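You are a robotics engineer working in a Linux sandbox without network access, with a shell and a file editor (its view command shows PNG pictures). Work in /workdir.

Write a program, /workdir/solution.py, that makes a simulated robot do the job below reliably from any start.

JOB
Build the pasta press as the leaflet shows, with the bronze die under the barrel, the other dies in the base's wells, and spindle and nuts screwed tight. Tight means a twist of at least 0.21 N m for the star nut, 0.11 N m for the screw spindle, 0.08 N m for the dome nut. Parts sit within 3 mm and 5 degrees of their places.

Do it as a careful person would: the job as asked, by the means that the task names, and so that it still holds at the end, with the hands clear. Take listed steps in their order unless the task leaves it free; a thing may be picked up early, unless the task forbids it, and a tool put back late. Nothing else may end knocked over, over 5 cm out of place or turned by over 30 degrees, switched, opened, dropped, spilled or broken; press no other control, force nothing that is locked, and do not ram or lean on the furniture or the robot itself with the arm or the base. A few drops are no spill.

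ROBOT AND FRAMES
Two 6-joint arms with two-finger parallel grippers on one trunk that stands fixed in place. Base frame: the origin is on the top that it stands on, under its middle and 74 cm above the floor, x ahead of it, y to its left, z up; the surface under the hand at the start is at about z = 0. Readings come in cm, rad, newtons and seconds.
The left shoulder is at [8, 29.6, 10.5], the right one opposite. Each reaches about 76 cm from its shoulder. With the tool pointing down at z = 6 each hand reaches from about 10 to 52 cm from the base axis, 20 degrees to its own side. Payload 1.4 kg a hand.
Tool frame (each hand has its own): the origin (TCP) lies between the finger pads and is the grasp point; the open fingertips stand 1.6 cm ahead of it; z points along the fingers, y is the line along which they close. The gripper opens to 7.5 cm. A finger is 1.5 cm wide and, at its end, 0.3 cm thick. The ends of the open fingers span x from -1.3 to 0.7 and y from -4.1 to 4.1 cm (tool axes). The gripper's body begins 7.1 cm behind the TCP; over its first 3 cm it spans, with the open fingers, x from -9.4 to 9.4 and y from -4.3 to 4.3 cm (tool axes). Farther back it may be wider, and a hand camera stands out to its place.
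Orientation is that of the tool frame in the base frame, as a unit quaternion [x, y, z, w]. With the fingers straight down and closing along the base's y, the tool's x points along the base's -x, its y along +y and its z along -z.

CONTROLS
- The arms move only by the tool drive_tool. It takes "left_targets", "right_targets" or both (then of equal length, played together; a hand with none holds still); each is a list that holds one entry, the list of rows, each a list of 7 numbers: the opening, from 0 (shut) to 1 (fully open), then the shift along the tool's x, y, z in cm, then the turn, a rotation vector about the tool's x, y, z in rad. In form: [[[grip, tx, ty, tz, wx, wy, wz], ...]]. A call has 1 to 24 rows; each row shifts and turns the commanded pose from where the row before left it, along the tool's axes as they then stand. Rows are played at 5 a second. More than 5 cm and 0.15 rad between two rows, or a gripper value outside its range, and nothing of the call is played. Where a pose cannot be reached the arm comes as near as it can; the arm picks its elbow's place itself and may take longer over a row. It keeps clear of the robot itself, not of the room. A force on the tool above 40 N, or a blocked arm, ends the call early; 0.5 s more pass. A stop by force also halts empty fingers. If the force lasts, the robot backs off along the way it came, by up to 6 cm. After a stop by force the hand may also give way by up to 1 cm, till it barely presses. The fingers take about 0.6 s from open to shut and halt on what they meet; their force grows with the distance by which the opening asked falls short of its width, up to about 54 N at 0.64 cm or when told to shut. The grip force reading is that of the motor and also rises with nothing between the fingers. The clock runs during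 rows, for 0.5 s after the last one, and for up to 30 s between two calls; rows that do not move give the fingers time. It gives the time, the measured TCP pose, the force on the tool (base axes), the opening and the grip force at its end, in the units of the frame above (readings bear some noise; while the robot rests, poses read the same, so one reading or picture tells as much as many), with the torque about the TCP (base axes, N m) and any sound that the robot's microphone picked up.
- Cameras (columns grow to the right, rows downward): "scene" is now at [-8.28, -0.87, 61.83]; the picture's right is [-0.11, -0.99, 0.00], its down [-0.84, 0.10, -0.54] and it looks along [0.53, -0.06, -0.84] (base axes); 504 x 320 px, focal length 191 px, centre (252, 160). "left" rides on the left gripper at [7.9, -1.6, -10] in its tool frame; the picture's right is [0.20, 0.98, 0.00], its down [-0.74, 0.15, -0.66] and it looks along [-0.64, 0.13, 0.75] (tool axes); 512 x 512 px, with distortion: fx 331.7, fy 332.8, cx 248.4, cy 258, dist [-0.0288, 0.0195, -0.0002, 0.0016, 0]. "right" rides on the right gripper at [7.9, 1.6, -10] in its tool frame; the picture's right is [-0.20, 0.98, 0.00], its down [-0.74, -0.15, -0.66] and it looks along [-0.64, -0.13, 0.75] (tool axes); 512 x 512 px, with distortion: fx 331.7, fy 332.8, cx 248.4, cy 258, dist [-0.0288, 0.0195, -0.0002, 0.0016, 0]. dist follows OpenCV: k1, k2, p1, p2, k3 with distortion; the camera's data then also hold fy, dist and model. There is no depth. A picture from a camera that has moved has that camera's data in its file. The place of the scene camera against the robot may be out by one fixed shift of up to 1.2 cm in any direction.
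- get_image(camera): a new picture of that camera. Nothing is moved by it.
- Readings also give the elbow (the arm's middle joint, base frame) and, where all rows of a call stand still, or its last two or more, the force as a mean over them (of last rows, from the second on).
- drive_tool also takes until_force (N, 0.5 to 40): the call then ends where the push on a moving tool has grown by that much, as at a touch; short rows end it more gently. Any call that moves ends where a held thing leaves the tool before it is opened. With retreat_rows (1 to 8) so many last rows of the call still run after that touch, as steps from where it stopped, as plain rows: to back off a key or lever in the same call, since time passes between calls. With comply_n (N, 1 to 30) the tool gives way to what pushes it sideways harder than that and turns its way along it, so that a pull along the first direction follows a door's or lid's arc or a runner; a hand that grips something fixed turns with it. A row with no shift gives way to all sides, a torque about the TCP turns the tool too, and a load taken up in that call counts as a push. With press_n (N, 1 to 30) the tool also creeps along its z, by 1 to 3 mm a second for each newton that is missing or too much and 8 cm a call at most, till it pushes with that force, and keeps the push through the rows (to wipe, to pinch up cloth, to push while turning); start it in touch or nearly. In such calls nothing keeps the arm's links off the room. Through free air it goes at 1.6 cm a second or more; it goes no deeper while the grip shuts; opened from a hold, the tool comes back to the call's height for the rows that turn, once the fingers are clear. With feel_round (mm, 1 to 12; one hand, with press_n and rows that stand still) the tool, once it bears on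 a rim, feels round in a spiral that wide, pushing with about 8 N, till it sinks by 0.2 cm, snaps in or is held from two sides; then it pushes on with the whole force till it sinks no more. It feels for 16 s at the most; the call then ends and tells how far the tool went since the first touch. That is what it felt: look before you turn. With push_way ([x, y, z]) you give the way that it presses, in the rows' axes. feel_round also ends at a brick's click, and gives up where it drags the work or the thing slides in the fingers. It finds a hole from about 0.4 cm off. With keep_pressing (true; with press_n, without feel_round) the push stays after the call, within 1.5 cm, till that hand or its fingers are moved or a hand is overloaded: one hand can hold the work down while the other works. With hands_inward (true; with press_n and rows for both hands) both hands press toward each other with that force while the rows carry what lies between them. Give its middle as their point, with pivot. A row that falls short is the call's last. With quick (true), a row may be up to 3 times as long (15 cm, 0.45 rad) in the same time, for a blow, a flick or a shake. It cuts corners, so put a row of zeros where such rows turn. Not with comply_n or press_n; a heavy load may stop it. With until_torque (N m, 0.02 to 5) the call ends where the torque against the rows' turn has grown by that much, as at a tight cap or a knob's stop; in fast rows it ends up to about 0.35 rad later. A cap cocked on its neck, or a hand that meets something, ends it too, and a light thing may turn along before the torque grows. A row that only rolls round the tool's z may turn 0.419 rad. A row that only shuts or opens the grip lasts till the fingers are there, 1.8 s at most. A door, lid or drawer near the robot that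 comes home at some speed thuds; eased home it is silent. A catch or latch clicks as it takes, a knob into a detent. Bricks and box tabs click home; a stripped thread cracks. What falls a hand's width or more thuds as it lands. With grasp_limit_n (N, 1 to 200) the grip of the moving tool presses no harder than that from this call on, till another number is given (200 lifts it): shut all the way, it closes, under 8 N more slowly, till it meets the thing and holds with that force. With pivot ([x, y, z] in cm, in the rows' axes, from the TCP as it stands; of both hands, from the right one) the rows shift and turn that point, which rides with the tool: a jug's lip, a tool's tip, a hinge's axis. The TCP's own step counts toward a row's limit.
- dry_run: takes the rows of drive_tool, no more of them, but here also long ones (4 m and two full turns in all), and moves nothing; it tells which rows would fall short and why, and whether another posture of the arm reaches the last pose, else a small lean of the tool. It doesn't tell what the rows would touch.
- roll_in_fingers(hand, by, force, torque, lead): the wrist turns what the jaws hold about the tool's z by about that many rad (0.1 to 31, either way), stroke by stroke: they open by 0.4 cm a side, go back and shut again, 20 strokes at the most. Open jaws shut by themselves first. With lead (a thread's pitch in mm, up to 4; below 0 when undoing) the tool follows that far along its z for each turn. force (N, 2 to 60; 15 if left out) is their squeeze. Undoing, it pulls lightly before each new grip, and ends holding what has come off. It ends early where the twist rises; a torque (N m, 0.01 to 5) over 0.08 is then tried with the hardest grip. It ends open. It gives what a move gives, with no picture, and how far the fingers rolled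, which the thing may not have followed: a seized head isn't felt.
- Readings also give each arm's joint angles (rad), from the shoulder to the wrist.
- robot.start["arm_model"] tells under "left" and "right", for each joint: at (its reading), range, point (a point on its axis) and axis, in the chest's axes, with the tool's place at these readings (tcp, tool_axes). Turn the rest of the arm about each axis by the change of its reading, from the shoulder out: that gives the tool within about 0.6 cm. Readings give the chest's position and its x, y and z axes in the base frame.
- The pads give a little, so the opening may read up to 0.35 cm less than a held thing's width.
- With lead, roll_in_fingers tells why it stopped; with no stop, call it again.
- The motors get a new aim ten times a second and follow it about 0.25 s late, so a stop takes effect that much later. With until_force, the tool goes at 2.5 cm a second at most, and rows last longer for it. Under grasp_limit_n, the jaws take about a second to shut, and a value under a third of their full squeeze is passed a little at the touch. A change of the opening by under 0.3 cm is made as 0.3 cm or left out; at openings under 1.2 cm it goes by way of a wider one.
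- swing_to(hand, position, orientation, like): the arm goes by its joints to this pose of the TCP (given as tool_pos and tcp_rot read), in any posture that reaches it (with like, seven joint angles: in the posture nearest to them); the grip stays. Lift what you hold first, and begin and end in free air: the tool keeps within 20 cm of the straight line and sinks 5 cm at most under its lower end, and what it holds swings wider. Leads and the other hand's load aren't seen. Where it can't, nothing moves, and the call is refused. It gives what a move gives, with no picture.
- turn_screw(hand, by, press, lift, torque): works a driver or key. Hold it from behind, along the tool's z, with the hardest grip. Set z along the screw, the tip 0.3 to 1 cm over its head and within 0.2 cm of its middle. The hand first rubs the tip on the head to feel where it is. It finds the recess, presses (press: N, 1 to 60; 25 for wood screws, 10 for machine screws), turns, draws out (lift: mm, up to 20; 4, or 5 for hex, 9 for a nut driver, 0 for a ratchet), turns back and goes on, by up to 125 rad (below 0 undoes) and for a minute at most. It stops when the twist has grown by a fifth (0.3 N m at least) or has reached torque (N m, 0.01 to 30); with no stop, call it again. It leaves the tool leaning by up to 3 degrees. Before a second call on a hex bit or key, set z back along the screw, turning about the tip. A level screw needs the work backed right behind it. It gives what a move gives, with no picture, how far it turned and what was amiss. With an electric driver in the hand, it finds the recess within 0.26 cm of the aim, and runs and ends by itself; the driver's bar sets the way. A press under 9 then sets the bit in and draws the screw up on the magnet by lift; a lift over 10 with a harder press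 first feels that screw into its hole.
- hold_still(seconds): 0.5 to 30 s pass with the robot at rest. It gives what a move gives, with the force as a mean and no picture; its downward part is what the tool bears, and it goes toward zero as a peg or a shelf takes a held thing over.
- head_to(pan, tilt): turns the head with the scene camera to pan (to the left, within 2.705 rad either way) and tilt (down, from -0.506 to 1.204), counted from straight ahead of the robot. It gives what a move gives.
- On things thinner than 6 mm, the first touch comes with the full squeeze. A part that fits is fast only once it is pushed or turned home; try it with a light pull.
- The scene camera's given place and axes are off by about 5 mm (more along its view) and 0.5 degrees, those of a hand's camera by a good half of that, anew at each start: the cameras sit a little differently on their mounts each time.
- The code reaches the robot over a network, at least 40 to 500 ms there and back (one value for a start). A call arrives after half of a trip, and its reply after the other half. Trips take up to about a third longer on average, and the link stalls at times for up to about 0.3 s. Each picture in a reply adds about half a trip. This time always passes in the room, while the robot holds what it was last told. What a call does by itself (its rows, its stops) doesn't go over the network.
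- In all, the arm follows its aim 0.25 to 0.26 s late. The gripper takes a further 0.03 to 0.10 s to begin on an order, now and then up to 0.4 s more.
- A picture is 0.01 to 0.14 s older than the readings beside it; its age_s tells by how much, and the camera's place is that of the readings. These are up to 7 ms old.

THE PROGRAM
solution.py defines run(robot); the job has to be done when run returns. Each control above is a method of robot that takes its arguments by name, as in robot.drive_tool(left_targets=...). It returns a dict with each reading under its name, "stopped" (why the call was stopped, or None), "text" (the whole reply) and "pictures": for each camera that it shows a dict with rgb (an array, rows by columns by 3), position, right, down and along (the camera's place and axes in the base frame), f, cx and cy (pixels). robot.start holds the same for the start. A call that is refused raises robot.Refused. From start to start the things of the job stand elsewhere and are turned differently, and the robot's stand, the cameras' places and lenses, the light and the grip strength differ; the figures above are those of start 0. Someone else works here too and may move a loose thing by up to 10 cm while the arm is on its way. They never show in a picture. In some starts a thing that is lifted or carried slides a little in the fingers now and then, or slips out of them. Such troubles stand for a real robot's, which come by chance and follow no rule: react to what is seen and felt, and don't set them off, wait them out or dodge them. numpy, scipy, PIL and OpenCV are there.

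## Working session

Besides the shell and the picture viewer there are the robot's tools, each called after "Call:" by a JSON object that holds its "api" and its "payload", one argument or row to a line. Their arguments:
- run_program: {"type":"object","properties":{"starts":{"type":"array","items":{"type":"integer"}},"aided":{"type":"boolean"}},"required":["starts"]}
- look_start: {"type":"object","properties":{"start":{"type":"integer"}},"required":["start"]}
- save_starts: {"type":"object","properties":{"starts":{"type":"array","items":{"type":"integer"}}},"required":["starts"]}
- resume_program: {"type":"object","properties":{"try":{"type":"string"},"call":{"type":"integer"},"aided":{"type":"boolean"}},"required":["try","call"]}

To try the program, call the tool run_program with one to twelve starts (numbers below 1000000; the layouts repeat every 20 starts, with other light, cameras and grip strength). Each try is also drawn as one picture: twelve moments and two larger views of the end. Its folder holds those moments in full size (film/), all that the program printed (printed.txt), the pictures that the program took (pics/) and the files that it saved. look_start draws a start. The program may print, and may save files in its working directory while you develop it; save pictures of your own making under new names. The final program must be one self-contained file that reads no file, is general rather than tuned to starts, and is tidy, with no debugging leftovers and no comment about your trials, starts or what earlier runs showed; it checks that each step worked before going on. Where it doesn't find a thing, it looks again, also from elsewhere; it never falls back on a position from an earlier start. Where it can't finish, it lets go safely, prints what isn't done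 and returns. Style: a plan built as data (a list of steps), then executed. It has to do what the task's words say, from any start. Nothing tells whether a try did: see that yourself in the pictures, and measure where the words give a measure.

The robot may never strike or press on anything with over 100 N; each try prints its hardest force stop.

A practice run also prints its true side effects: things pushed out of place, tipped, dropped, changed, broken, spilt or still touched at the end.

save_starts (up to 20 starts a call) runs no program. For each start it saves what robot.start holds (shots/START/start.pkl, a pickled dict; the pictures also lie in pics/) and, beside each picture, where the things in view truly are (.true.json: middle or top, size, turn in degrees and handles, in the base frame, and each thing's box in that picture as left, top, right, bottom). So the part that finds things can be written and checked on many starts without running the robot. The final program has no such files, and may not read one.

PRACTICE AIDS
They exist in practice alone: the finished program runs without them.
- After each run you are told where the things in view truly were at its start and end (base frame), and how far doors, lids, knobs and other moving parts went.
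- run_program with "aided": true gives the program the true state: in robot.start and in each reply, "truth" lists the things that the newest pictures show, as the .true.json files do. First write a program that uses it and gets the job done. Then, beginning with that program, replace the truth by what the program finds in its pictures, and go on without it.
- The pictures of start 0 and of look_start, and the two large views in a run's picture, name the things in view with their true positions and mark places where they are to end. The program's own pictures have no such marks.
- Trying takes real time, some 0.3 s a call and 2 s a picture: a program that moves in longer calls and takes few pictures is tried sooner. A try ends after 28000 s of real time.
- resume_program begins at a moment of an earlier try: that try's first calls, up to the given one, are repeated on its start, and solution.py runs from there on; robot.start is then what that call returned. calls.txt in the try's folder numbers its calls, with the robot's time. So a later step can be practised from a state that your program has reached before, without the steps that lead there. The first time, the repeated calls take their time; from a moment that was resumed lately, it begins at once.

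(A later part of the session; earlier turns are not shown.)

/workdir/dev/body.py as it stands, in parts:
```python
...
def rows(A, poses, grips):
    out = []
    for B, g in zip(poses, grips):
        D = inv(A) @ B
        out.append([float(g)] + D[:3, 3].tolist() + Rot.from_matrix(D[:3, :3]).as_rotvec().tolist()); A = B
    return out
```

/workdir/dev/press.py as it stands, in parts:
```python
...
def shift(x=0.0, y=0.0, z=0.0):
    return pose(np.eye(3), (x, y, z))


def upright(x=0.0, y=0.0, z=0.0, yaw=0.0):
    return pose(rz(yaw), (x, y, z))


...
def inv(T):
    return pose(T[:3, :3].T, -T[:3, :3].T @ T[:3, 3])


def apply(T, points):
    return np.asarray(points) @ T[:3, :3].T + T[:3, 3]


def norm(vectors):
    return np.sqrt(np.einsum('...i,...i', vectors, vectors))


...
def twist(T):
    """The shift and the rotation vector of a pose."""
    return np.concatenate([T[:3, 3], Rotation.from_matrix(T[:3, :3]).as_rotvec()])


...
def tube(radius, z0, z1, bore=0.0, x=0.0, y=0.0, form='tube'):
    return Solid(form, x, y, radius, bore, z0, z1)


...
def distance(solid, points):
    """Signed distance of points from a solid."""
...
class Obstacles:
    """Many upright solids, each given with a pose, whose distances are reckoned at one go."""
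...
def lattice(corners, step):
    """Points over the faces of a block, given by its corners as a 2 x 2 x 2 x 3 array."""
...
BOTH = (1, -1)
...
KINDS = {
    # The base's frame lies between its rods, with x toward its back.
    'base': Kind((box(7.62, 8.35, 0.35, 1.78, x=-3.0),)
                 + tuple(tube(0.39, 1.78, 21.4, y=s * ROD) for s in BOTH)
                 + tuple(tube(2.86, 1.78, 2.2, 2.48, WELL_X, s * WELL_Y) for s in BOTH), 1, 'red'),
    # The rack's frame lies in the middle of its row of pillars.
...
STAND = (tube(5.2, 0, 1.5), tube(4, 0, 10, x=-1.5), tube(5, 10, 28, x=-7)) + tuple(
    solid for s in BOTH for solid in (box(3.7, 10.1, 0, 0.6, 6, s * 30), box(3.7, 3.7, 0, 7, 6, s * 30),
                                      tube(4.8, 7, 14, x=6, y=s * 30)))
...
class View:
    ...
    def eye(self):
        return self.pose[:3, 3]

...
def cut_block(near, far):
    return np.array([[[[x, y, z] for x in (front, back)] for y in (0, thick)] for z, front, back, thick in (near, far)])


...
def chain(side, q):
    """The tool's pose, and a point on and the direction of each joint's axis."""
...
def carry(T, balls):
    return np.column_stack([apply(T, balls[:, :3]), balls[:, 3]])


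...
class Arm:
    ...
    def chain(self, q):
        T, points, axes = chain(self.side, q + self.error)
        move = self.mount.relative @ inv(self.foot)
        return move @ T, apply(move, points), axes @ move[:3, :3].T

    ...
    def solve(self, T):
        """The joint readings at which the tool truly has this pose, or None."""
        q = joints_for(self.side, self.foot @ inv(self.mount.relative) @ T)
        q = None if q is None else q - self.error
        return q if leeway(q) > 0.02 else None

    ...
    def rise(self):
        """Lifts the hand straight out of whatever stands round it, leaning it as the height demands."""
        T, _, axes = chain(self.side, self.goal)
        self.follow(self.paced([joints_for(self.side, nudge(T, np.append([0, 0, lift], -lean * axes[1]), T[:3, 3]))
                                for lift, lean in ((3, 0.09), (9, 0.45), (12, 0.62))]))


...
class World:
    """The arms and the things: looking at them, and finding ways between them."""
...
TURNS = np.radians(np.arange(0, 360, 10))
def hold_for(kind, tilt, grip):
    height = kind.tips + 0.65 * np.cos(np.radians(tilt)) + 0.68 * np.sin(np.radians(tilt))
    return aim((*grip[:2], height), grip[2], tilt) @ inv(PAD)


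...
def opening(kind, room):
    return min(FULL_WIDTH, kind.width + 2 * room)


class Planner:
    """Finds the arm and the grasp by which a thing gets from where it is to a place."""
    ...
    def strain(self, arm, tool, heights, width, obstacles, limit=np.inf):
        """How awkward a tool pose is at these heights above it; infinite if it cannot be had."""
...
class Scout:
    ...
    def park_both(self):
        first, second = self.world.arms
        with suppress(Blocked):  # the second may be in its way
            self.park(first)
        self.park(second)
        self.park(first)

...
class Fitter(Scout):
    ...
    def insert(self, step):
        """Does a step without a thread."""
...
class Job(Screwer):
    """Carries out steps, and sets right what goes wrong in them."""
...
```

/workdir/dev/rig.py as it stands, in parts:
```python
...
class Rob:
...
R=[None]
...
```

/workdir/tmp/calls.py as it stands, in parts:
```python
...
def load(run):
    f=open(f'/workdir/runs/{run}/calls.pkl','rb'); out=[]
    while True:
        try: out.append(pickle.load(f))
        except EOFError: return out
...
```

```bash
cd /workdir; cat dev/plans.py; cat dev/rig.py; cat src/75_scout.py; cat dev/oracle.py
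```

```text
"""planner only, true layouts: plans.py "[layouts]" "[steps]" keepout"""
from oracle import *
if len(sys.argv)>3: press.KEEP_OUT=tuple(tube(float(sys.argv[3]),0,float(sys.argv[4]),x=6,y=s*30) for s in BOTH)
press.log=lambda *a:None
for n in eval(sys.argv[1]):
    s=O[0]=Oracle(n); job=Job(s); w=job.world; left=list(s.objs); out=[]
    for t in w.inventory:
        if t.parent is None:
            o=next(o for o in left if o.name==t.name); left.remove(o); t.put(None,o.T,np.zeros(6)); t.lost=False
    w.enclose()
    for k,st in enumerate(PLAN):
        c=job.candidates(st); t=c[0]; near=any(norm(t.pose[:2,3]-[6,30*e])<17 for t in c for e in BOTH)
        if k in eval(sys.argv[2]) or near:
            try:
                t,g,spot=job.planner.choose(st,c,job.seat(st)); out.append(f'{k}:{g.arm.name[0]}{g.tilt} {g.cost:.1f}{"S" if spot is not None else ""}')
            except Trouble: out.append(f'{k}:NONE')
        t.put(w.the(st.onto),shift(*st.seat),np.zeros(6)); t.mounted=True
    print(n,*out,flush=True)
"""development rig: call counting, overlays, state pickles"""
import press, pickle, time, os, json, traceback
from press import *
np.set_printoptions(precision=2,suppress=True,linewidth=170)
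NAME={'press base':'base','brass washer':'washer','crosshead bar':'crosshead','brass barrel':'barrel','nylon piston':'piston','hand wheel':'wheel','screw spindle':'spindle'}
def tpose(t):
    T=upright(*t['centre'][:2],t['foot_top_z'][0],np.radians(t['yaw']+90))
    return T@shift(x=3) if t['name']=='press base' else T
def lean(r):
    return {**r,'pictures':{c:{k:v for k,v in p.items() if k!='rgb'} for c,p in r.get('pictures',{}).items()}}
class Rob:
    def __init__(s,robot,n=0):
        s._r=robot; s.start=robot.start; s.Refused=robot.Refused; s.n=n; s.t=robot.start.get('t',0); s.last=robot.start; s.f=open('calls.pkl','wb'); s.t0=time.time(); s.known={}; s.truth=[]; s.job=None
        pickle.dump(('start',{},robot.start,n),s.f); s.watch(robot.start)
    def watch(s,r):
        if not r.get('truth'): return
        s.truth=r['truth']; held={a.load.name for a in s.job.world.arms if a.load} if s.job else ()
        for t in r['truth']:
            name=NAME.get(t['name'],t['name']); old=s.known.setdefault(name,[]); now=np.array(t['centre']+[t['tilt']/20]); most=2 if name in('short pillar','long pillar','washer','star nut') else 1
            d=[norm(now-o) for o in old]
            if len(old)<most and min(d,default=9)>1.5: old.append(now); continue
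            k=int(np.argmin(d))
            if d[k]>.45:
                if len(old)==2:
                    rest=[np.array(u['centre']+[u['tilt']/20]) for u in r['truth'] if u['name']==t['name'] and u is not t]
                    if rest and norm(rest[0]-old[k])<.45: k=1-k
                if name not in held and R[0]: log('    truth',name,old[k][:3],'->',now[:3],'tilt',t['tilt'])
                old[k]=now
    def __getattr__(s,name):
        if name.startswith('_'): raise AttributeError(name)
        f=getattr(s._r,name)
        def call(**k):
            t0=time.time(); r=f(**k); r['real']=time.time()-t0; s.n+=1; s.t=r.get('t',s.t)
            if 't' in r: s.last=r
            s.watch(r)
            pickle.dump((name,k,lean(r),s.n),s.f); s.f.flush()
            if r.get('stopped'): log('STOPPED',r['stopped'])
            for key in r:
                if 'sound' in key or 'heard' in key or 'out of reach' in key: log('NOTE',key,r[key])
            return r
        return call
R=[None]
def fmt(a):
    if isinstance(a,(float,np.floating)): return f'{a:.2f}'
    if isinstance(a,np.ndarray) and a.shape==(6,): return '['+' '.join(f'{10*x:.1f}' for x in a[:3])+' mm '+' '.join(f'{np.degrees(x):.1f}' for x in a[3:])+' deg]'
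    return str(a)
LOGF=[None]
def log(*a):
    if LOGF[0] is None: LOGF[0]=open('log.txt','w')
    print(f'{R[0].n:4d} {R[0].t:6.1f}',*[fmt(x) for x in a],file=LOGF[0],flush=True)
press.log=log
_study=World.study; _view=View.__init__
def view_init(v,picture,camera): _view(v,picture,camera); v.n=R[0].n if R[0] else 0
View.__init__=view_init
def study(w,views,things,suspect=None):
    before={t:t.middle-views[0].eye for t in things}
    sh=_study(w,views,things,suspect)
    cams=[next((a.name for a in w.arms if a.camera is view.camera),'scene') for view in views]
    log('   look',*cams,'; '.join(f'{t.name} {s:.2f} d{10*norm(t.middle-views[0].camera.pose[:3,3]-before[t]):.1f}' for t,s in sh.items() if s is not None))
    rob=w.robot; w.robot=None; pairs=[a.pairs for a in w.arms]
    for a in w.arms: a.robot=None; a.pairs=[]
    with open('looks.pkl','ab') as f:
        cov=w.belief.covariance; poses=[view.camera.pose for view in views]; w.belief.covariance=None
        for cam,view,T in zip(cams,views,poses): pickle.dump((view.n,cam,T,w,[sh.get(t) for t in w.things]),f)
    w.belief.covariance=cov; w.robot=rob
    for a,p in zip(w.arms,pairs): a.robot=rob; a.pairs=p
    return sh
World.study=study
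def set_robot(job,robot):
    job.world.robot=robot
    for a in job.world.arms: a.robot=robot
def save(job,tag):
    rob=job.world.robot; set_robot(job,None); os.makedirs('st',exist_ok=True)
    pickle.dump((job,tag),open(f'st/{rob.n}.pkl','wb')); set_robot(job,rob); log('SAVED',tag,'real',round(time.time()-rob.t0),'cpu',round(time.process_time()))
def true_place(rob,name,near):
    """the true pose of a thing in the true base's frame, nearest to a place in that frame"""
    b=[t for t in rob.truth if t['name']=='press base']
    ts=[t for t in rob.truth if NAME.get(t['name'],t['name'])==name]
    if b and ts: rob.base=tpose(b[0])
    if not ts or not hasattr(rob,'base'): return None
    t=min(ts,key=lambda t:norm((inv(rob.base)@tpose(t))[:3,3]-near))
    return (inv(rob.base)@tpose(t))[:3,3],t['tilt'],t['yaw']
def begin(robot):
    """returns rob, job or None, tag"""
    cfg=json.load(open('/workdir/dev/cfg.json'))
    if cfg.get('resume'):
        run,n=cfg['resume']; job,tag=pickle.load(open(f'/workdir/runs/{run}/st/{n}.pkl','rb'))
        R[0]=Rob(robot,n); set_robot(job,R[0]); return R[0],job,tag,cfg
    R[0]=Rob(robot); return R[0],None,None,cfg


# ---------------------------------------------------------------- getting about and finding things

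GAZES = ((0.0, 1.03), (0.45, 0.95), (-0.45, 0.95), (0.0, 0.8))  # pans and tilts of the head
SEARCH_VIEWS = 12


class Scout:
    """Brings the arms from place to place and keeps track of the things."""

    def __init__(self, robot):
        self.world = World(robot)

    def park(self, arm):
        if sweep(arm.goal - arm.rest) > 1:
            self.world.travel(arm, arm.rest)

    def park_both(self):
        first, second = self.world.arms
        with suppress(Blocked):  # the second may be in its way
            self.park(first)
        self.park(second)
        self.park(first)

    def go(self, arm, goal, busy=(), width=None):
        """Brings an arm to joint readings; the other arm makes way for them, and for those in busy."""
        world, other = self.world, self.world.other(arm)
        try:
            if any(world.apart(arm, q, other.q) < ROOMY for q in [goal, *busy]):
                self.park(other)
            world.travel(arm, goal, width)
        except Blocked:
            log('blocked')  # DEBUG
            self.park_both()
            world.travel(arm, goal, width)

    def glance(self, arms, thing):
        """Looks at a thing and its neighbours from these hands; tells the share of each that is in sight."""
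        world = self.world
        shares = world.study([world.look(arm) for arm in arms], world.near(thing.middle, 9), thing)
        return {other: share for other, share in shares.items() if share is not None}

    def inspect(self, arms, thing):
        """A glance that makes sure that the thing, and what stands on the table round it, are at their places."""
        for other, share in self.glance(arms, thing).items():
            if share < (SEEN if other is thing else GONE * (other.parent is None)) and other.name != 'leaflet':
                if other.name not in BULKY and other.parent not in self.world.arms:
                    self.world.forget(other)
                raise Trouble(f'the {other.name} is not where it should be')

    def overview(self):
        """Parks the arms and goes over the table with the head. Tells which cells it has seen."""
        world, seen = self.world, False
        self.park_both()
        for gaze in GAZES:
            view = world.look_down(gaze)
            world.review(view)
            seen = seen | world.open_cells(view)
            if not any(world.the(name).lost for name in BULKY):
                break
        if world.the('base').lost or world.the('rack').lost:
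            raise Trouble('the base or the rack is nowhere to be seen')
        return seen

    def peer(self, point, arms):
        """Goes over the table round a point with the first of these hands that can. Tells which cells it has seen."""
        world, points = self.world, point + np.vstack([7 * ring(8), ORIGIN])
        for arm in arms:
            try:
                goal = world.vantage(arm, points, (24, 42), lambda eye: (eye - point)[2] / norm(eye - point) ** 1.5,
                                     [thing for thing in world.near(point, 0) if thing.name != 'leaflet'], [world.other(arm).q])
                self.go(arm, goal)
            except Blocked:
                continue
            view = world.look(arm)
            world.review(view)
            return world.open_cells(view)
        return False

    def search(self):
        """Looks for all that is missing: where it was last, then where it has been looked for least."""
        world = self.world
        hope = np.where(self.overview(), 0.1, 1.0) * np.exp(-(norm(CELLS - world.the('base').middle) / 45) ** 2)
        clues = [thing for thing in world.missing if thing.pose[:2, 3].any()]
        for thing in clues:
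            hope *= 1 + 30 * np.exp(-(norm(CELLS - thing.middle) / 14) ** 2)
        for _ in range(SEARCH_VIEWS):
            if all(thing.name == 'leaflet' for thing in world.missing):
                return
            hope *= world.free_cells()
            likeliest = np.argmax(cv2.GaussianBlur(hope.reshape(GRID.shape[:2]), (0, 0), 3).ravel() * (hope > 0))
            point = clues.pop().middle if clues else CELLS[likeliest]
            log('search', [thing.name for thing in world.missing], point)  # DEBUG
            seen = self.peer(point, sorted(world.arms, key=lambda arm: norm(arm.foot[:3, 3] - point)))
            hope *= np.where(seen, 0.1, 1.0) * np.where(norm(CELLS - point) < 7, 0.3, 1.0)

    def survey(self):
        """Finds the things. Looking at some of them from each hand also tells the errors of that arm."""
        world = self.world
        for arm in world.arms:
            arm.rise()
        self.overview()
        for arm in world.arms:
            things = [thing for thing in world.things if thing.parent is None and thing.name != 'leaflet']
            base = world.the('base').pose[:3, 3]
            outermost = min(things, key=lambda thing: arm.side * thing.middle[1]).pose[:3, 3]
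            for point in np.linspace(outermost, base, 3):
                self.peer(point, [arm])
            self.park(arm)
        if world.missing:
            self.search()
"""kinematic stand-in with perfect vision: runs the whole logic offline. usage: oracle.py "[layouts]" [events] """
import sys,pickle,copy,time,traceback; sys.path.insert(0,'/workdir/dev')
import press
from press import *
np.set_printoptions(precision=2,suppress=True,linewidth=170)
class Obj:
    def __init__(s,name,T): s.name,s.T,s.kind,s.thread,s.home=name,T,KINDS[name],None,T
class Oracle:
    class Refused(Exception): pass
    def __init__(s,n,events={}):
        s.start=pickle.load(open(f'/workdir/shots/{n}/start.pkl','rb')); s.t=0; s.n=0; s.pics=0; s.events=dict(events); s.slow=0
        s.objs=[Obj(k,T) for k,T in pickle.load(open(f'/workdir/dev/layouts/full{n}.pkl','rb'))]
        s.objs+=[Obj(k,s.the('rack').T@shift(*p)) for k,*p in RACK]
        s.T={h:pose(Rotation.from_quat(s.start[h+'_tcp_rot']).as_matrix(),s.start[h+'_tool_pos']) for h in SIDES}; s.w={h:7.5 for h in SIDES}
        s.q={h:joints_for(SIDES[h],s.T[h]) for h in SIDES}; s.held={h:None for h in SIDES}; s.tq={h:0 for h in SIDES}
        s.wall=upright(yaw=np.radians(40))@shift(80) if n in(0,11) else shift(90); s.hits={}; s.travelling=False; s.k=-1; s.gaze=None
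    def the(s,name): return next(o for o in s.objs if o.name==name)
    def arm(s,h): return s.job.world.arms[h=='right']
    def seat(s): st=PLAN[s.k]; return s.the(st.onto).T@shift(*st.seat)
    def reply(s,stopped=None):
        r={'stopped':stopped,'t':s.t}; s.n+=1; s.t+=.3
        for h in SIDES:
            T=chain(SIDES[h],s.q[h])[0]
            r[h+'_tcp_rot']=Rotation.from_matrix(T[:3,:3]).as_quat(); r[h+'_tool_pos']=T[:3,3]; r[h+'_grip_width']=s.w[h]
            r[h+'_force']=[0,0,0]; r[h+'_wrist_torque']=[0,0,.1+s.tq[h]]
        return r
    def drop(s,h,aside=0):
        o=s.held[h][0]; s.held[h]=None; s.tq[h]=0; st=PLAN[s.k]; M=inv(s.seat())@o.T
        if o.thread is not None: return
        if norm(M[:2,3])<.5 and M[2,3]<st.entry+.2: o.T=s.seat()@upright(z=st.short*(st.pitch>0),yaw=yaw_of(M))
        elif norm((o.T-o.home)[:2,3])<1 and not aside: o.T=o.home
        else:
            ob=Obstacles([(p.T,x) for p in s.objs if p is not o for x in p.kind.shape if x.form!='mark']+[(np.eye(4),x) for x in STAND]); p=o.T[:2,3]; rng=np.random.default_rng(0); r=0
            while ob.gaps(np.array([[*p,.5,o.kind.radius]])).min()<(2 if aside else 0): r+=.2; p=o.T[:2,3]+rng.normal(0,r,2)
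            o.T=upright(*p,0,yaw_of(o.T))
    def step(s,h,width):
        arm=s.arm(h); q=joints_for(SIDES[h],s.T[h]); lag,droop=friction(SIDES[h],q); q=q+droop; s.q[h]=np.clip(s.q[h],q-lag,q+lag)
        T=arm.chain(s.q[h])[0]
        if s.held[h] and width>s.held[h][0].kind.width: s.drop(h)
        if not s.held[h] and width==0:
            pad=(T@PAD)[:3,3]
            for o in s.objs:
                l=apply(inv(o.T),pad)
                if o.kind.width and abs(l[2]-(hold_for(o.kind,40,o.kind.grips[0])@PAD)[2,3])<.6 and any(norm(l[:2]-np.array(g[:2])*k)<.7 for g in o.kind.grips for k in BOTH) and s.w[h]>o.kind.width-.2: s.held[h]=[o,inv(T)@o.T]; break
        s.w[h]=width
        if s.held[h]:
            o,rel=s.held[h]; s.w[h]=o.kind.width-.05; st=PLAN[s.k]; M=inv(s.seat())@T@rel; z=M[2,3]
            if o.thread is not None:
                o.thread+=np.angle(np.exp(1j*(yaw_of(T@rel)-yaw_of(o.T))))*st.pitch/2/np.pi; z=max(o.thread,0); s.tq[h]=max(-o.thread,0)/st.pitch*2*np.pi*1.7; o.tq=max(getattr(o,'tq',0),s.tq[h]); s.slow+=.2
            elif norm(M[:2,3])<.5 and z<st.short*(st.pitch>0):
                z=st.short*(st.pitch>0); o.thread=z if st.pitch else None
            if z!=M[2,3]:
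                T=shift(z=z-M[2,3])@T; q=arm.solve(T); s.q[h]=s.q[h] if q is None else q
            o.T=T@rel
        if s.travelling:
            o=s.held[h] and s.held[h][0]; placed=[(p.name,p.T,x) for p in s.objs if p is not o for x in p.kind.shape if x.form!='mark']+[('wall',s.wall,box(20,200,0,200))]
            g=arm.body(s.q[h],s.w[h]).gaps(Obstacles([p[1:] for p in placed])); k=np.argmin(g)
            if g[k]<-.15: key=(s.k,h,placed[k-1][0] if k else 'table'); s.hits[key]=min(s.hits.get(key,0),round(float(g[k]),1))
    def drive_tool(s,**k):
        for h in SIDES:
            rows=k.get(h+'_targets',[[]])[0]; assert len(rows)<=24; t0=s.tq[h]; f=3 if k.get('quick') else 1
            for row in rows:
                assert norm(np.array(row[1:4]))<=5*f and norm(np.array(row[4:]))<=.15*f and 0<=row[0]<=1
                s.T[h]=s.T[h]@pose(Rotation.from_rotvec(row[4:]).as_matrix(),row[1:4]); s.t+=.2; s.step(h,row[0]*7.5); stop=None
                if s.tq[h]-t0>k.get('until_torque',9): stop='torque'
                ev=s.events.get(s.k)
                if s.held[h] and ev and ev[0]=='drop':
                    s.events[s.k]=('drop',ev[1]-1)
                    if ev[1]<=0: s.drop(h,1); s.w[h]=0; del s.events[s.k]; stop='the held thing left the tool'
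                if stop: s.T[h]=chain(SIDES[h],s.q[h])[0]; s.t+=.5; return s.reply(stop)
        s.t+=.5; return s.reply()
    def swing_to(s,hand,position,orientation,like):
        s.T[hand]=pose(Rotation.from_quat(orientation).as_matrix(),position); s.t+=1; return s.reply()
    def head_to(s,pan,tilt): s.gaze=(pan,tilt); return s.reply()
    def get_image(s,camera):
        p=dict(s.start['pictures'][camera]); T=camera_pose(p); s.pics+=1; s.n+=1; s.t+=.3
        if camera=='scene': p0,t0=s.start['head pan, tilt']; T=pose(rz(s.gaze[0])@ry(s.gaze[1]-t0)@rz(-p0)@T[:3,:3],T[:3,3])
        else: T=chain(SIDES[camera],s.q[camera])[0]@s.arm(camera).lens
        p['right'],p['down'],p['along'],p['position']=T[:3].T
        return {'pictures':{camera:p}}
O=[None]
def observe(w,views,thing,suspect=False):
    if all(len(Match(view,thing.kind.lines or thing.kind.shape,thing.pose,np.zeros((6,1)),thing.middle,w.cover(view.eye,[thing])).edges(np.zeros(1))[0])<(12 if view.camera is w.head else 20) for view in views): return None
    o=min((o for o in O[0].objs if o.name==thing.name),key=lambda o:norm((o.T-thing.pose)[:3,3]))
    if norm((o.T-thing.pose)[:3,3])>1.5: return .1
    T=o.T if thing.kind.fold else o.T@upright(yaw=yaw_of(inv(o.T)@thing.pose))
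    thing.relative=T if thing.parent is None else inv(thing.parent.pose)@T
    return .85
def options(w,view,thing,cells):
    for o in O[0].objs:
        if o.name==thing.name and o.T[2,3]<.2 and norm(cells-o.T[:3,3]).min()<1.5: yield .9,o.name,o.T
View._map_edges=lambda s:None; World.observe=World.examine=observe; World.options=options; World.trial=lambda *a:Trial(None,None,NO_FIT)
_travel=World.travel; _rise=Arm.rise; _init=Job.__init__; _do=Job.do; _hover=Fitter.hover
def watched(f):
    def g(*a,**k):
        O[0].travelling=True
        try: return f(*a,**k)
        finally: O[0].travelling=False
    return g
World.travel=watched(_travel); Arm.rise=watched(_rise)
def init(j,robot): _init(j,robot); robot.job=j
def do(j,step): O[0].k+=1; return _do(j,step)
def hover(j,thing,grasp):
    s=O[0]; ev=s.events.get(s.k)
    if ev and ev[0]=='move':
        del s.events[s.k]; name=ev[1] or thing.root.name; o=min((o for o in s.objs if o.name==name),key=lambda o:norm((o.T-thing.pose)[:3,3])); rng=np.random.default_rng(s.k)
        group=[p for p in s.objs if p is o or p.T[2,3]>.5 and name in('rack','base') and norm((p.T-o.T)[:2,3])<11]
        ob=Obstacles([(p.T,x) for p in s.objs if p not in group for x in p.kind.shape if x.form!='mark']+[(np.eye(4),x) for x in STAND])
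        for _ in range(200):
            d=shift(*(rz(rng.uniform(0,7))[:,0]*rng.uniform(4,10)))
            if ob.gaps(np.insert(apply(d@o.T,o.kind.skin),3,0,1)).min()>2.5: break
        else: d=np.eye(4)
        for p in group: p.T=d@p.T; p.home=d@p.home
    return _hover(j,thing,grasp)
Job.__init__=init; Job.do=do; Fitter.hover=hover
if __name__=='__main__':
  for n in eval(sys.argv[1]):
    s=O[0]=Oracle(n,eval(sys.argv[2]) if len(sys.argv)>2 else {}); f=open(f'/workdir/tmp/w/oracle{n}.txt','w'); notes=[]; t0=time.process_time()
    def log(*a):
        print(s.n,f'{s.t:.0f} cpu {time.process_time()-t0:.0f}',*a,file=f,flush=True)
        if a[0] in('TROUBLE','no watcher'): notes.append(f'{s.k}: {a[-1]}')
        if a[0]=='grasp' and (a[4] or a[2]>4): notes.append(f'{s.k}: {"staged" if a[4] else ""} {a[2]:.1f}')
        if a[0]=='stroke': notes.append(f'{a[1][0]}{a[3]:.0f}')
        if a[0]=='search': notes.append('s')
    press.log=log; press.print=lambda *a:notes.append(' '.join(map(str,a))[:70]) if 'Stopped' in a[0] or 'clear' in a[0] else None
    try: run(s)
    except Exception: notes.append(traceback.format_exc()[-700:])
    print(n,f'sim {s.t:.0f} (gripped {s.slow:.0f}) calls {s.n} pics {s.pics} cpu {time.process_time()-t0:.0f}',notes,s.hits,[round(o.tq,2) for o in s.objs if hasattr(o,'tq')],flush=True)
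```

```bash
cd /workdir/dev; cat > probe2.py <<'E'
from rig import *
def cases(w):
    ob=Obstacles([(np.eye(4),s) for s in STAND]); pl=Planner(w)
    for n in range(20):
        for name,T in pickle.load(open(f'/workdir/dev/layouts/full{n}.pkl','rb')):
            k=KINDS[name]; r=min(norm(T[:2,3]-[6,30*e]) for e in BOTH)
            if not k.width or r>12.6: continue
            out=[]
            for a in w.arms:
                for tilt in (0,15,30,40,50):
                  for grip in k.grips[:1]+k.grips[3:]:
                    for turn in (TURNS[::len(TURNS)//k.fold] if k.fold else TURNS[::2]):
                        tool=T@upright(yaw=turn)@shift(z=max(.12-k.tips,0))@hold_for(k,tilt,grip); width=opening(k,.8)
                        c=pl.strain(a,tool,(0,5),width,ob)
                        if c<np.inf: out.append((a,tilt,tool,width,c))
            yield n,name,T,out
def run(robot):
    rob=R[0]=Rob(robot); job=Job(rob); rob.job=job; w=job.world; res=[]
    for a in w.arms: a.rise()
    job.park_both()
    for n,name,T,out in cases(w):
        for a,tilt,tool,width,c in out:
            qs=[a.solve(shift(z=z)@tool) for z in (5,2.5,0)]; mid=qs[0]-[0,.25,0,.1,0,0]; at=a.command; rows=[]
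            for q in list(np.linspace(a.goal,mid,8)[1:])+qs:
                P=chain(a.side,q)[0]; rows.append([width/7.5]+twist(inv(at)@P).tolist()); at=P
            try: r=robot.dry_run(**{a.name+'_targets':[rows]})
            except robot.Refused as e: r={'text':str(e)}
            if len(res)<2: print({k:v for k,v in r.items()})
            res.append((n,name,T,a.name,tilt,tool,width,c,qs[-1],r['text']))
    pickle.dump(res,open('probe2.pkl','wb'))
if __name__=='__main__':
    class Rb: start=pickle.load(open('/workdir/shots/0/start.pkl','rb'))
    for n,name,T,out in cases(World(Rb)): print(n,name,T[:2,3],len(out))
E
python3 probe2.py
```

```text
0 steel die [15.  25.2] 2
2 crosshead [14.8 24.3] 4
2 dome nut [ 14.12 -24.52] 2
3 piston [ 15.3 -26.6] 8
5 piston [ 14.8 -25.9] 9
8 crosshead [14.9 24.5] 4
9 dome nut [ 16.66 -30.99] 3
10 piston [ 16.3 -23. ] 27
11 steel die [15.  23.6] 6
13 piston [ 16.8 -23.6] 25
13 star nut [14.4 37.2] 1
14 crosshead [16.6 24.3] 10
17 star nut [18.3 29.4] 5
17 dome nut [ 13.55 -27.02] 0
18 piston [ 15.  -24.4] 14
```

```bash
cd /workdir/tmp; cat > foot6.py <<'E'
from foot3 import *
B=[d for d in D if d['body']]
hull=lattice(cut_block(FINGER_CUTS[0],FINGER_CUTS[3]),.5)
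def pts(d,wd,h):
    F=np.vstack([FINGER_POINTS]+([hull] if h else []))
    fine=np.vstack([(F+[0,wd/2,0])*[1,s,1] for s in BOTH]+[RAIL_POINTS]); fine=carry(d['T'],np.insert(fine,3,0,1))
    return np.vstack([fine,carry(d['T'],HAND_BALLS*[1,-1 if d['name']=='left' else 1,1,1])])
for wd in (None,7.5,0):
 for h in (0,1):
  for d in B: d['b']=pts(d,d['width'] if wd is None else wd,h)
  def gap(x,d): return distance(box(x[0],x[1],-5,x[2]),d['b'][:,:3]-d['p'])-d['b'][:,3]
  for m in (1.0,2.0):
    r=least_squares(lambda x:[gap(x,d).min()-m for d in B],[3.7,10,6.5],loss='cauchy',f_scale=.2); print(wd,h,m,r.x.round(2),np.std(r.fun).round(2),np.median(np.abs(r.fun)).round(2))
E
python3 foot6.py
```

```text
None 0 1.0 [ 3.65 10.26  6.63] 1.58 0.69
None 0 2.0 [ 2.81  8.01 11.16] 1.05 0.53
None 1 1.0 [3.33 9.66 6.77] 1.56 0.77
None 1 2.0 [3.27 7.74 8.12] 1.32 0.64
7.5 0 1.0 [2.92 9.32 6.38] 1.5 0.35
7.5 0 2.0 [2.09 8.33 7.35] 1.42 0.27
7.5 1 1.0 [2.87 9.04 5.79] 1.55 0.28
7.5 1 2.0 [1.97 8.46 5.45] 1.54 0.23
0 0 1.0 [ 6.15 10.98  6.49] 1.64 0.65
0 0 2.0 [4.51 8.91 7.9 ] 1.49 0.87
0 1 1.0 [ 4.96 11.8   6.6 ] 1.81 0.92
0 1 2.0 [ 3.07  8.76 11.1 ] 1.18 0.58
```

```bash
cd /workdir/tmp; cat >> foot6.py <<'E'
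for d in B: d['b']=pts(d,7.5,1)
m=1.0
r=least_squares(lambda x:[gap(x,d).min()-m for d in B],[3.7,10,6.5],loss='cauchy',f_scale=.2)
for d,f in sorted(zip(B,r.fun),key=lambda t:t[1]):
    k=np.argmin(gap(r.x,d)); b=d['b']; g=distance(tube(0.01,7,13),b[:,:3]-d['p'])-b[:,3]; j=np.argmin(g)
    print('%.1f'%f,d['name'][0],int(d['own']),d['short'],(b[k,:3]-d['p']).round(1),apply(inv(d['T']),b[k,:3]).round(1),'| axis %.1f'%g[j],(b[j,:3]-d['p']).round(1),d['q'].round(1) if d['own'] else '')
E
python3 foot6.py | tail -n +13
```

```text
-1.4 r 0 0.5 [ 4.3 -8.3  1.3] [  8.7   1.7 -10.9] | axis 7.1 [6.8 0.5 4.9] 
-1.3 r 0 1.0 [ 4.4 -7.8  1.3] [  8.7   1.7 -10.9] | axis 6.6 [6.2 1.2 4.9] 
-0.5 r 0 0.4 [ 3.2 -9.5  4.9] [-3.9  5.  -1.3] | axis 9.8 [ 5.8 -7.8 11.8] 
-0.4 r 0 1.1 [ 3.3 -9.3  6.1] [-4.8  5.4 -2.6] | axis 7.0 [ 3.2 -6.3 10.5] 
-0.4 r 0 1.2 [ 3.2 -9.4  6.1] [-2.9  4.6 -0.4] | axis 8.7 [ 1.7 -8.5 14.2] 
-0.4 l 0 0.5 [3.3 9.5 5.6] [-2.5 -4.3 -0. ] | axis 8.3 [ 5.4  6.2 14.4] 
-0.4 r 0 1.0 [ 3.5 -9.1  5.8] [-4.7  5.3 -2.3] | axis 8.5 [ 2.3 -8.2 11.2] 
-0.3 l 0 0.6 [3.5 9.3 5.9] [-1.4 -4.9 -1.3] | axis 6.8 [ 3.   6.  14.2] 
-0.3 l 0 0.8 [3.4 9.5 6. ] [-3.6 -5.6 -3.6] | axis 8.1 [ 3.9  7.1 11.5] 
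-0.3 l 0 1.0 [3.4 9.4 6.1] [-1.3 -5.  -1.6] | axis 7.5 [ 3.4  6.6 14.5] 
-0.2 r 0 1.3 [ 3.3 -6.8  6.4] [ 0.9  5.9 -4.2] | axis 6.8 [ 4.4 -5.2 10.5] 
-0.2 l 0 1.2 [3.7 8.6 5.7] [-4.7 -5.2 -2. ] | axis 8.9 [ 4.2  7.8 11.7] 
-0.2 r 0 0.6 [ 3.4 -7.6  6.4] [ 0.9  5.8 -4.2] | axis 6.2 [ 5.3 -3.2 13.4] 
-0.2 l 0 1.2 [3.  9.8 6. ] [-5.4 -3.7 -2.6] | axis 8.6 [ 2.   8.4 10.7] 
-0.2 r 0 0.4 [ 3.6 -9.4  6. ] [-2.5  4.6 -0.4] | axis 8.6 [ 2.2 -8.2 14.5] 
-0.1 l 0 1.1 [3.4 9.7 5.9] [-2.5 -4.5 -0. ] | axis 10.3 [3.2 9.8 6.9] 
-0.1 r 0 0.8 [ 3.4 -9.6  6.1] [0.7 4.4 0.6] | axis 7.9 [ 3.3 -7.  14.6] 
-0.1 r 1 0.4 [3.3 9.8 6. ] [-0.6  5.2 -2. ] | axis 9.0 [4.2 8.  9.6] [ 1.3 -0.4  2.5  1.1  1.4 -1.4]
-0.1 l 0 0.7 [3.3 9.8 5.6] [ 0.9 -6.4 -5.8] | axis 9.3 [6.5 6.7 9.6] 
-0.1 r 0 0.6 [ 3.3 -9.8  5.9] [-0.1  5.4 -2.6] | axis 8.0 [ 5.  -6.1 14.5] 
-0.1 l 0 1.0 [3.7 9.2 6.1] [-2.2 -4.8 -0.7] | axis 8.5 [ 2.1  8.2 14. ] 
-0.1 r 0 0.4 [ 3.3 -9.8  6.1] [-2.1  5.6 -3.6] | axis 8.0 [ 5.8 -5.5 11.5] 
-0.1 l 1 1.2 [ 3.7 -9.2  6. ] [ 0.9 -6.  -4.5] | axis 9.1 [ 3.8 -8.2  8.4] [ 1.  -0.5  2.6  0.9  1.3 -1.1]
-0.1 r 1 0.4 [3.1 9.2 6.7] [ 0.9 -1.8 -5.9] | axis 7.5 [5.3 5.3 7.8] [ 1.2 -0.5  2.7  0.9  1.7  0.6]
-0.1 r 0 1.0 [  3.5 -11.7   3.6] [  8.7   1.7 -10.9] | axis 6.7 [ 6.2 -2.6  6.4] 
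-0.1 r 0 0.4 [  2.9 -11.8   2.6] [  8.7   1.7 -10.9] | axis 7.2 [ 6.4 -3.   5.4] 
-0.1 l 0 1.0 [3.5 8.3 6.5] [ 0.7 -4.5 -0. ] | axis 7.1 [ 4.2  5.5 14.6] 
-0.1 l 0 1.2 [ 2.8 10.   5.7] [-4.7 -3.7 -2. ] | axis 9.7 [ 4.3  8.7 11.7] 
-0.1 l 0 1.3 [3.7 9.4 6.1] [ 0.8 -5.8 -3.9] | axis 5.8 [ 4.3  3.8 14. ] 
-0.0 l 0 0.9 [5.6 9.7 3.8] [  8.7  -1.7 -10.9] | axis 6.8 [6.7 0.1 5.9] 
-0.0 r 0 0.8 [ 3.8 -6.4  5.4] [ 0.9  6.4 -7.1] | axis 7.1 [ 5.2 -4.8  7.5] 
-0.0 l 0 0.4 [3.6 8.8 6.4] [ 0.8 -5.8 -3.9] | axis 5.5 [ 4.8  2.5 14.2] 
0.0 l 0 0.4 [3.5 9.9 5.8] [-2.5 -5.5 -2.9] | axis 8.7 [ 4.6  7.4 12.5] 
0.0 l 1 0.9 [ -3.2 -10.    6. ] [ 0.9 -4.7 -2.2] | axis 5.1 [ 5.  -4.7 13.2] [ 1.7 -0.5  2.5  1.   1.5 -0.6]
0.0 l 0 1.2 [3.5 9.9 6. ] [-0.6 -5.2 -2. ] | axis 8.4 [ 5.7  6.2 12.8] 
0.0 l 0 0.5 [3.4 9.9 6. ] [ 0.3 -4.2  1.2] | axis 8.9 [ 2.7  8.4 14.2] 
0.0 r 0 1.1 [ 3.9 -9.1  5.9] [ 0.9  6.4 -7.1] | axis 7.7 [ 6.8 -3.7  9.3] 
0.0 r 0 0.6 [ 3.9 -9.1  6. ] [ 0.1  5.6 -3.2] | axis 6.2 [ 3.4 -5.1 13.7] 
0.0 l 0 0.6 [ 3.5 10.9  5.5] [  3.8  -1.  -11.5] | axis 5.7 [4.9 2.8 6. ] 
0.0 l 0 0.5 [3.4 9.9 4.5] [-1.4 -4.2  0.9] | axis 10.5 [3.9 9.8 6.9] 
0.1 l 0 1.1 [3.9 8.1 5.8] [-2.5 -4.6 -0. ] | axis 8.4 [ 2.7  8.  13.5] 
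0.1 r 1 0.9 [ 3.3 10.   5.9] [ 0.9 -6.1 -5.2] | axis 8.9 [-8.   7.1 10.2] [ 1.6 -0.4  2.6  0.8  1.7  0.6]
0.1 l 0 1.1 [3.9 9.1 6.1] [-4.  -5.5 -3.2] | axis 8.1 [ 2.9  7.5 11.5] 
0.1 l 0 0.9 [3.9 4.7 6.3] [-0.7 -4.1  1.6] | axis 5.0 [ 2.7  4.1 13.9] 
0.1 l 0 0.7 [ 3.3 10.1  5.8] [-2.5 -3.9 -0. ] | axis 10.1 [ 3.8  9.2 14.7] 
0.1 l 0 1.0 [4.  9.2 5.9] [ 0.8 -5.6 -3.6] | axis 5.0 [ 3.   3.9 14. ] 
0.1 r 0 1.0 [ 4.  -5.5  5.8] [-4.7  5.1 -2. ] | axis 6.8 [ 3.9 -5.6  6.8] 
0.2 r 0 0.4 [ 3.8 -8.   6.6] [ 0.7  4.5 -0. ] | axis 6.2 [ 4.  -4.5 14.4] 
0.2 r 0 0.8 [ 4.  -9.2  5.9] [-0.9  5.2 -2. ] | axis 7.6 [ 2.8 -7.  13.2] 
0.2 l 0 1.0 [ 3.4 10.1  3.5] [-0.7 -3.8  1.6] | axis 10.7 [ 6.1  8.6 14.8] 
0.2 l 0 1.0 [ 1.9 10.   6.6] [-3.9 -4.9 -1.3] | axis 7.0 [ 2.6  6.5 12.5] 
0.2 r 0 0.4 [ 4.1 -9.3  6.1] [-1.6  5.  -1.3] | axis 8.5 [ 2.8 -8.1 13.2] 
0.3 l 0 1.1 [4.1 7.1 6. ] [-4.1 -5.  -1.6] | axis 7.3 [ 2.7  6.8 12.5] 
0.3 r 0 0.8 [  2.5 -10.3   0.5] [-0.7  3.8  1.6] | axis 10.4 [ 5.3 -8.9 11.8] 
0.3 r 0 0.7 [ 4.2 -8.9  6.1] [-0.9  5.2 -2. ] | axis 6.0 [ 2.3 -5.5 14.2] 
0.4 r 1 0.4 [-2.5 10.3  6.3] [ 0.8  5.2 -2.3] | axis 9.7 [-2.9  9.3  9.8] [ 1.8 -0.3  2.4  1.   1.6 -0.8]
0.4 l 0 1.0 [ 3.3 10.3  3.5] [-0.7 -3.8  1.6] | axis 10.9 [ 3.3 10.4  6.9] 
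0.5 l 0 0.9 [4.3 6.1 6.2] [-3.2 -4.8 -0.7] | axis 4.8 [ 2.1  4.3 13.5] 
0.5 r 0 0.7 [ 4.4 -4.6  6.2] [-5.   5.2 -2.3] | axis 5.7 [ 3.2 -4.7 11.5] 
0.6 r 0 1.3 [  1.6 -10.6   5.4] [-4.3  5.  -1.6] | axis 10.6 [  0.3 -10.6  11.6] 
0.6 r 0 0.8 [  1.6 -10.5   6.4] [-0.7  3.8  1.5] | axis 10.2 [  1.4 -10.1  13.6] 
0.6 l 1 0.8 [ 0.7 10.5  6.4] [ 0.8  5.4 -2.6] | axis 9.2 [ 0.8  9.2 10.8] [-1.5 -0.4  2.5  1.   1.7  1. ]
0.6 r 1 1.0 [ -0.1 -10.5   6.4] [ 0.8 -5.4 -2.6] | axis 9.4 [ 0.6 -9.4 10.8] [-1.7 -0.4  2.5  1.   1.7  1.3]
0.7 r 1 0.6 [ 0.4 -7.8  7.4] [0.4 3.8 1.6] | axis 5.5 [ 0.1 -5.2 14.8] [-1.2 -0.6  2.4  1.3  1.6 -1.1]
0.7 r 0 0.4 [ 4.2 -4.1  6.9] [ 0.9  6.4 -7.1] | axis 5.8 [ 4.2 -4.1  6.9] 
0.8 l 0 1.1 [-0.4 10.8  5.7] [-4.7 -5.2 -2. ] | axis 10.5 [-1.2 10.4 11.5] 
1.0 l 0 0.7 [ 0.7 11.   6.1] [-2.9 -4.6 -0.4] | axis 9.6 [-0.7  9.5 14.2] 
1.0 l 1 1.0 [4.7 2.8 6.6] [ 0.9 -6.4 -5.8] | axis 5.4 [4.5 2.9 7.8] [-0.6 -0.6  2.7  0.9  1.4 -1. ]
1.0 r 0 0.9 [ -1.1 -11.1   5.7] [-3.9  3.8 -1.3] | axis 8.0 [ 4.3 -6.8 12.7] 
1.1 l 0 0.4 [4.8 3.7 6.7] [ 0.9 -6.4 -7.1] | axis 6.0 [4.8 3.7 6.7] 
1.2 l 0 0.8 [ 0.7 11.2  6.1] [-2.9 -3.8 -0.4] | axis 8.5 [ 4.6  7.  14.4] 
1.4 r 0 0.4 [  1.5 -11.4   3.5] [-0.7  4.   1.5] | axis 11.5 [  0.7 -11.5   7.4] 
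1.6 r 1 0.9 [5.5 2.3 6.1] [ 0.9 -6.3 -5.8] | axis 5.8 [5.2 2.6 7.4] [ 0.5 -0.6  2.7  0.9  1.9  1.2]
1.9 l 1 1.3 [ 5.4 -8.3  7.1] [-5.  -5.2 -2.3] | axis 6.9 [ 6.5 -2.4  9.6] [ 0.6 -0.5  2.5  1.1  1.4 -1.4]
2.0 r 1 1.1 [5.6 8.1 7. ] [-2.5  4.5 -0. ] | axis 6.2 [ 4.2  4.5 12.8] [ 0.8 -0.5  2.4  1.2  1.6 -0.9]
2.0 r 1 1.0 [5.4 4.8 7.4] [0.7 4.1 1.5] | axis 6.6 [ 3.6  5.5 13.5] [ 0.6 -0.5  2.4  1.3  1.6 -0.5]
2.7 l 1 1.0 [6.4 9.8 6.5] [ 0.9  6.2 -5.5] | axis 5.0 [ 6.6 -1.3 11.9] [-0.6 -0.3  2.5  0.9  1.6  0.2]
2.7 l 1 0.4 [  6.2 -10.7   5.5] [ 0.8  3.8 -1.5] | axis 4.6 [-2.  -5.8 14.9] [ 1.3 -0.3  2.4  1.   1.6  0.1]
2.7 l 1 1.0 [ 1.2 -9.9 11.3] [  8.7  -1.7 -10.9] | axis 6.0 [ 5.9  1.  10.4] [ 0.4 -0.8  2.6  1.   1.8  0.8]
3.1 r 1 1.0 [ 6.7 -3.9  7.4] [0.7 4.  1.6] | axis 5.4 [ 4.8 -1.9 14.6] [-0.7 -0.7  2.4  1.3  1.4 -0.8]
3.2 l 1 0.5 [ 6.7 -3.5  7.4] [0.7 4.  1.5] | axis 5.9 [ 5.5 -1.7 14.5] [ 0.3 -0.5  2.3  1.3  1.6  0.8]
3.6 l 1 1.0 [ 7.3 -0.1  6.9] [ 0.8 -5.4 -2.9] | axis 6.7 [ 6.7 -0.7  9.8] [-0.  -0.5  2.5  1.1  1.6 -0.7]
3.6 r 1 0.6 [7.  3.9 8. ] [ 0.8  5.  -1.3] | axis 5.2 [ 2.5 -6.4 14.3] [ 0.  -0.8  2.5  1.2  1.3 -0.8]
3.7 r 1 0.5 [7.3 1.9 7.4] [ 0.8  5.6 -3.6] | axis 6.6 [ 6.3  1.9 10.8] [ 0.  -0.6  2.6  1.   1.4 -0.8]
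3.8 l 1 1.0 [ 5.8 12.8  6.1] [0.7 3.7 0.9] | axis 5.4 [ 4.2  3.3 17.9] [-0.9 -0.3  2.3  1.2  1.6 -0.1]
4.1 r 1 1.0 [ 7.5 -2.8  7.9] [0.7 4.2 0.9] | axis 5.0 [ 4.7 -1.1 14.1] [-0.8 -0.8  2.4  1.3  1.3 -0.9]
5.9 r 1 0.6 [9.4 1.4 7.9] [ 0.8  4.9 -1. ] | axis 5.0 [ 2.1 -5.6 16.2] [-0.1 -0.6  2.4  1.1  1.5 -0.6]
8.8 r 1 0.4 [11.6  2.9 10.3] [0.7 4.1 1.5] | axis 4.6 [ 0.3 -1.3 19.3] [-0.1 -0.7  2.3  1.2  1.5 -0.3]
```

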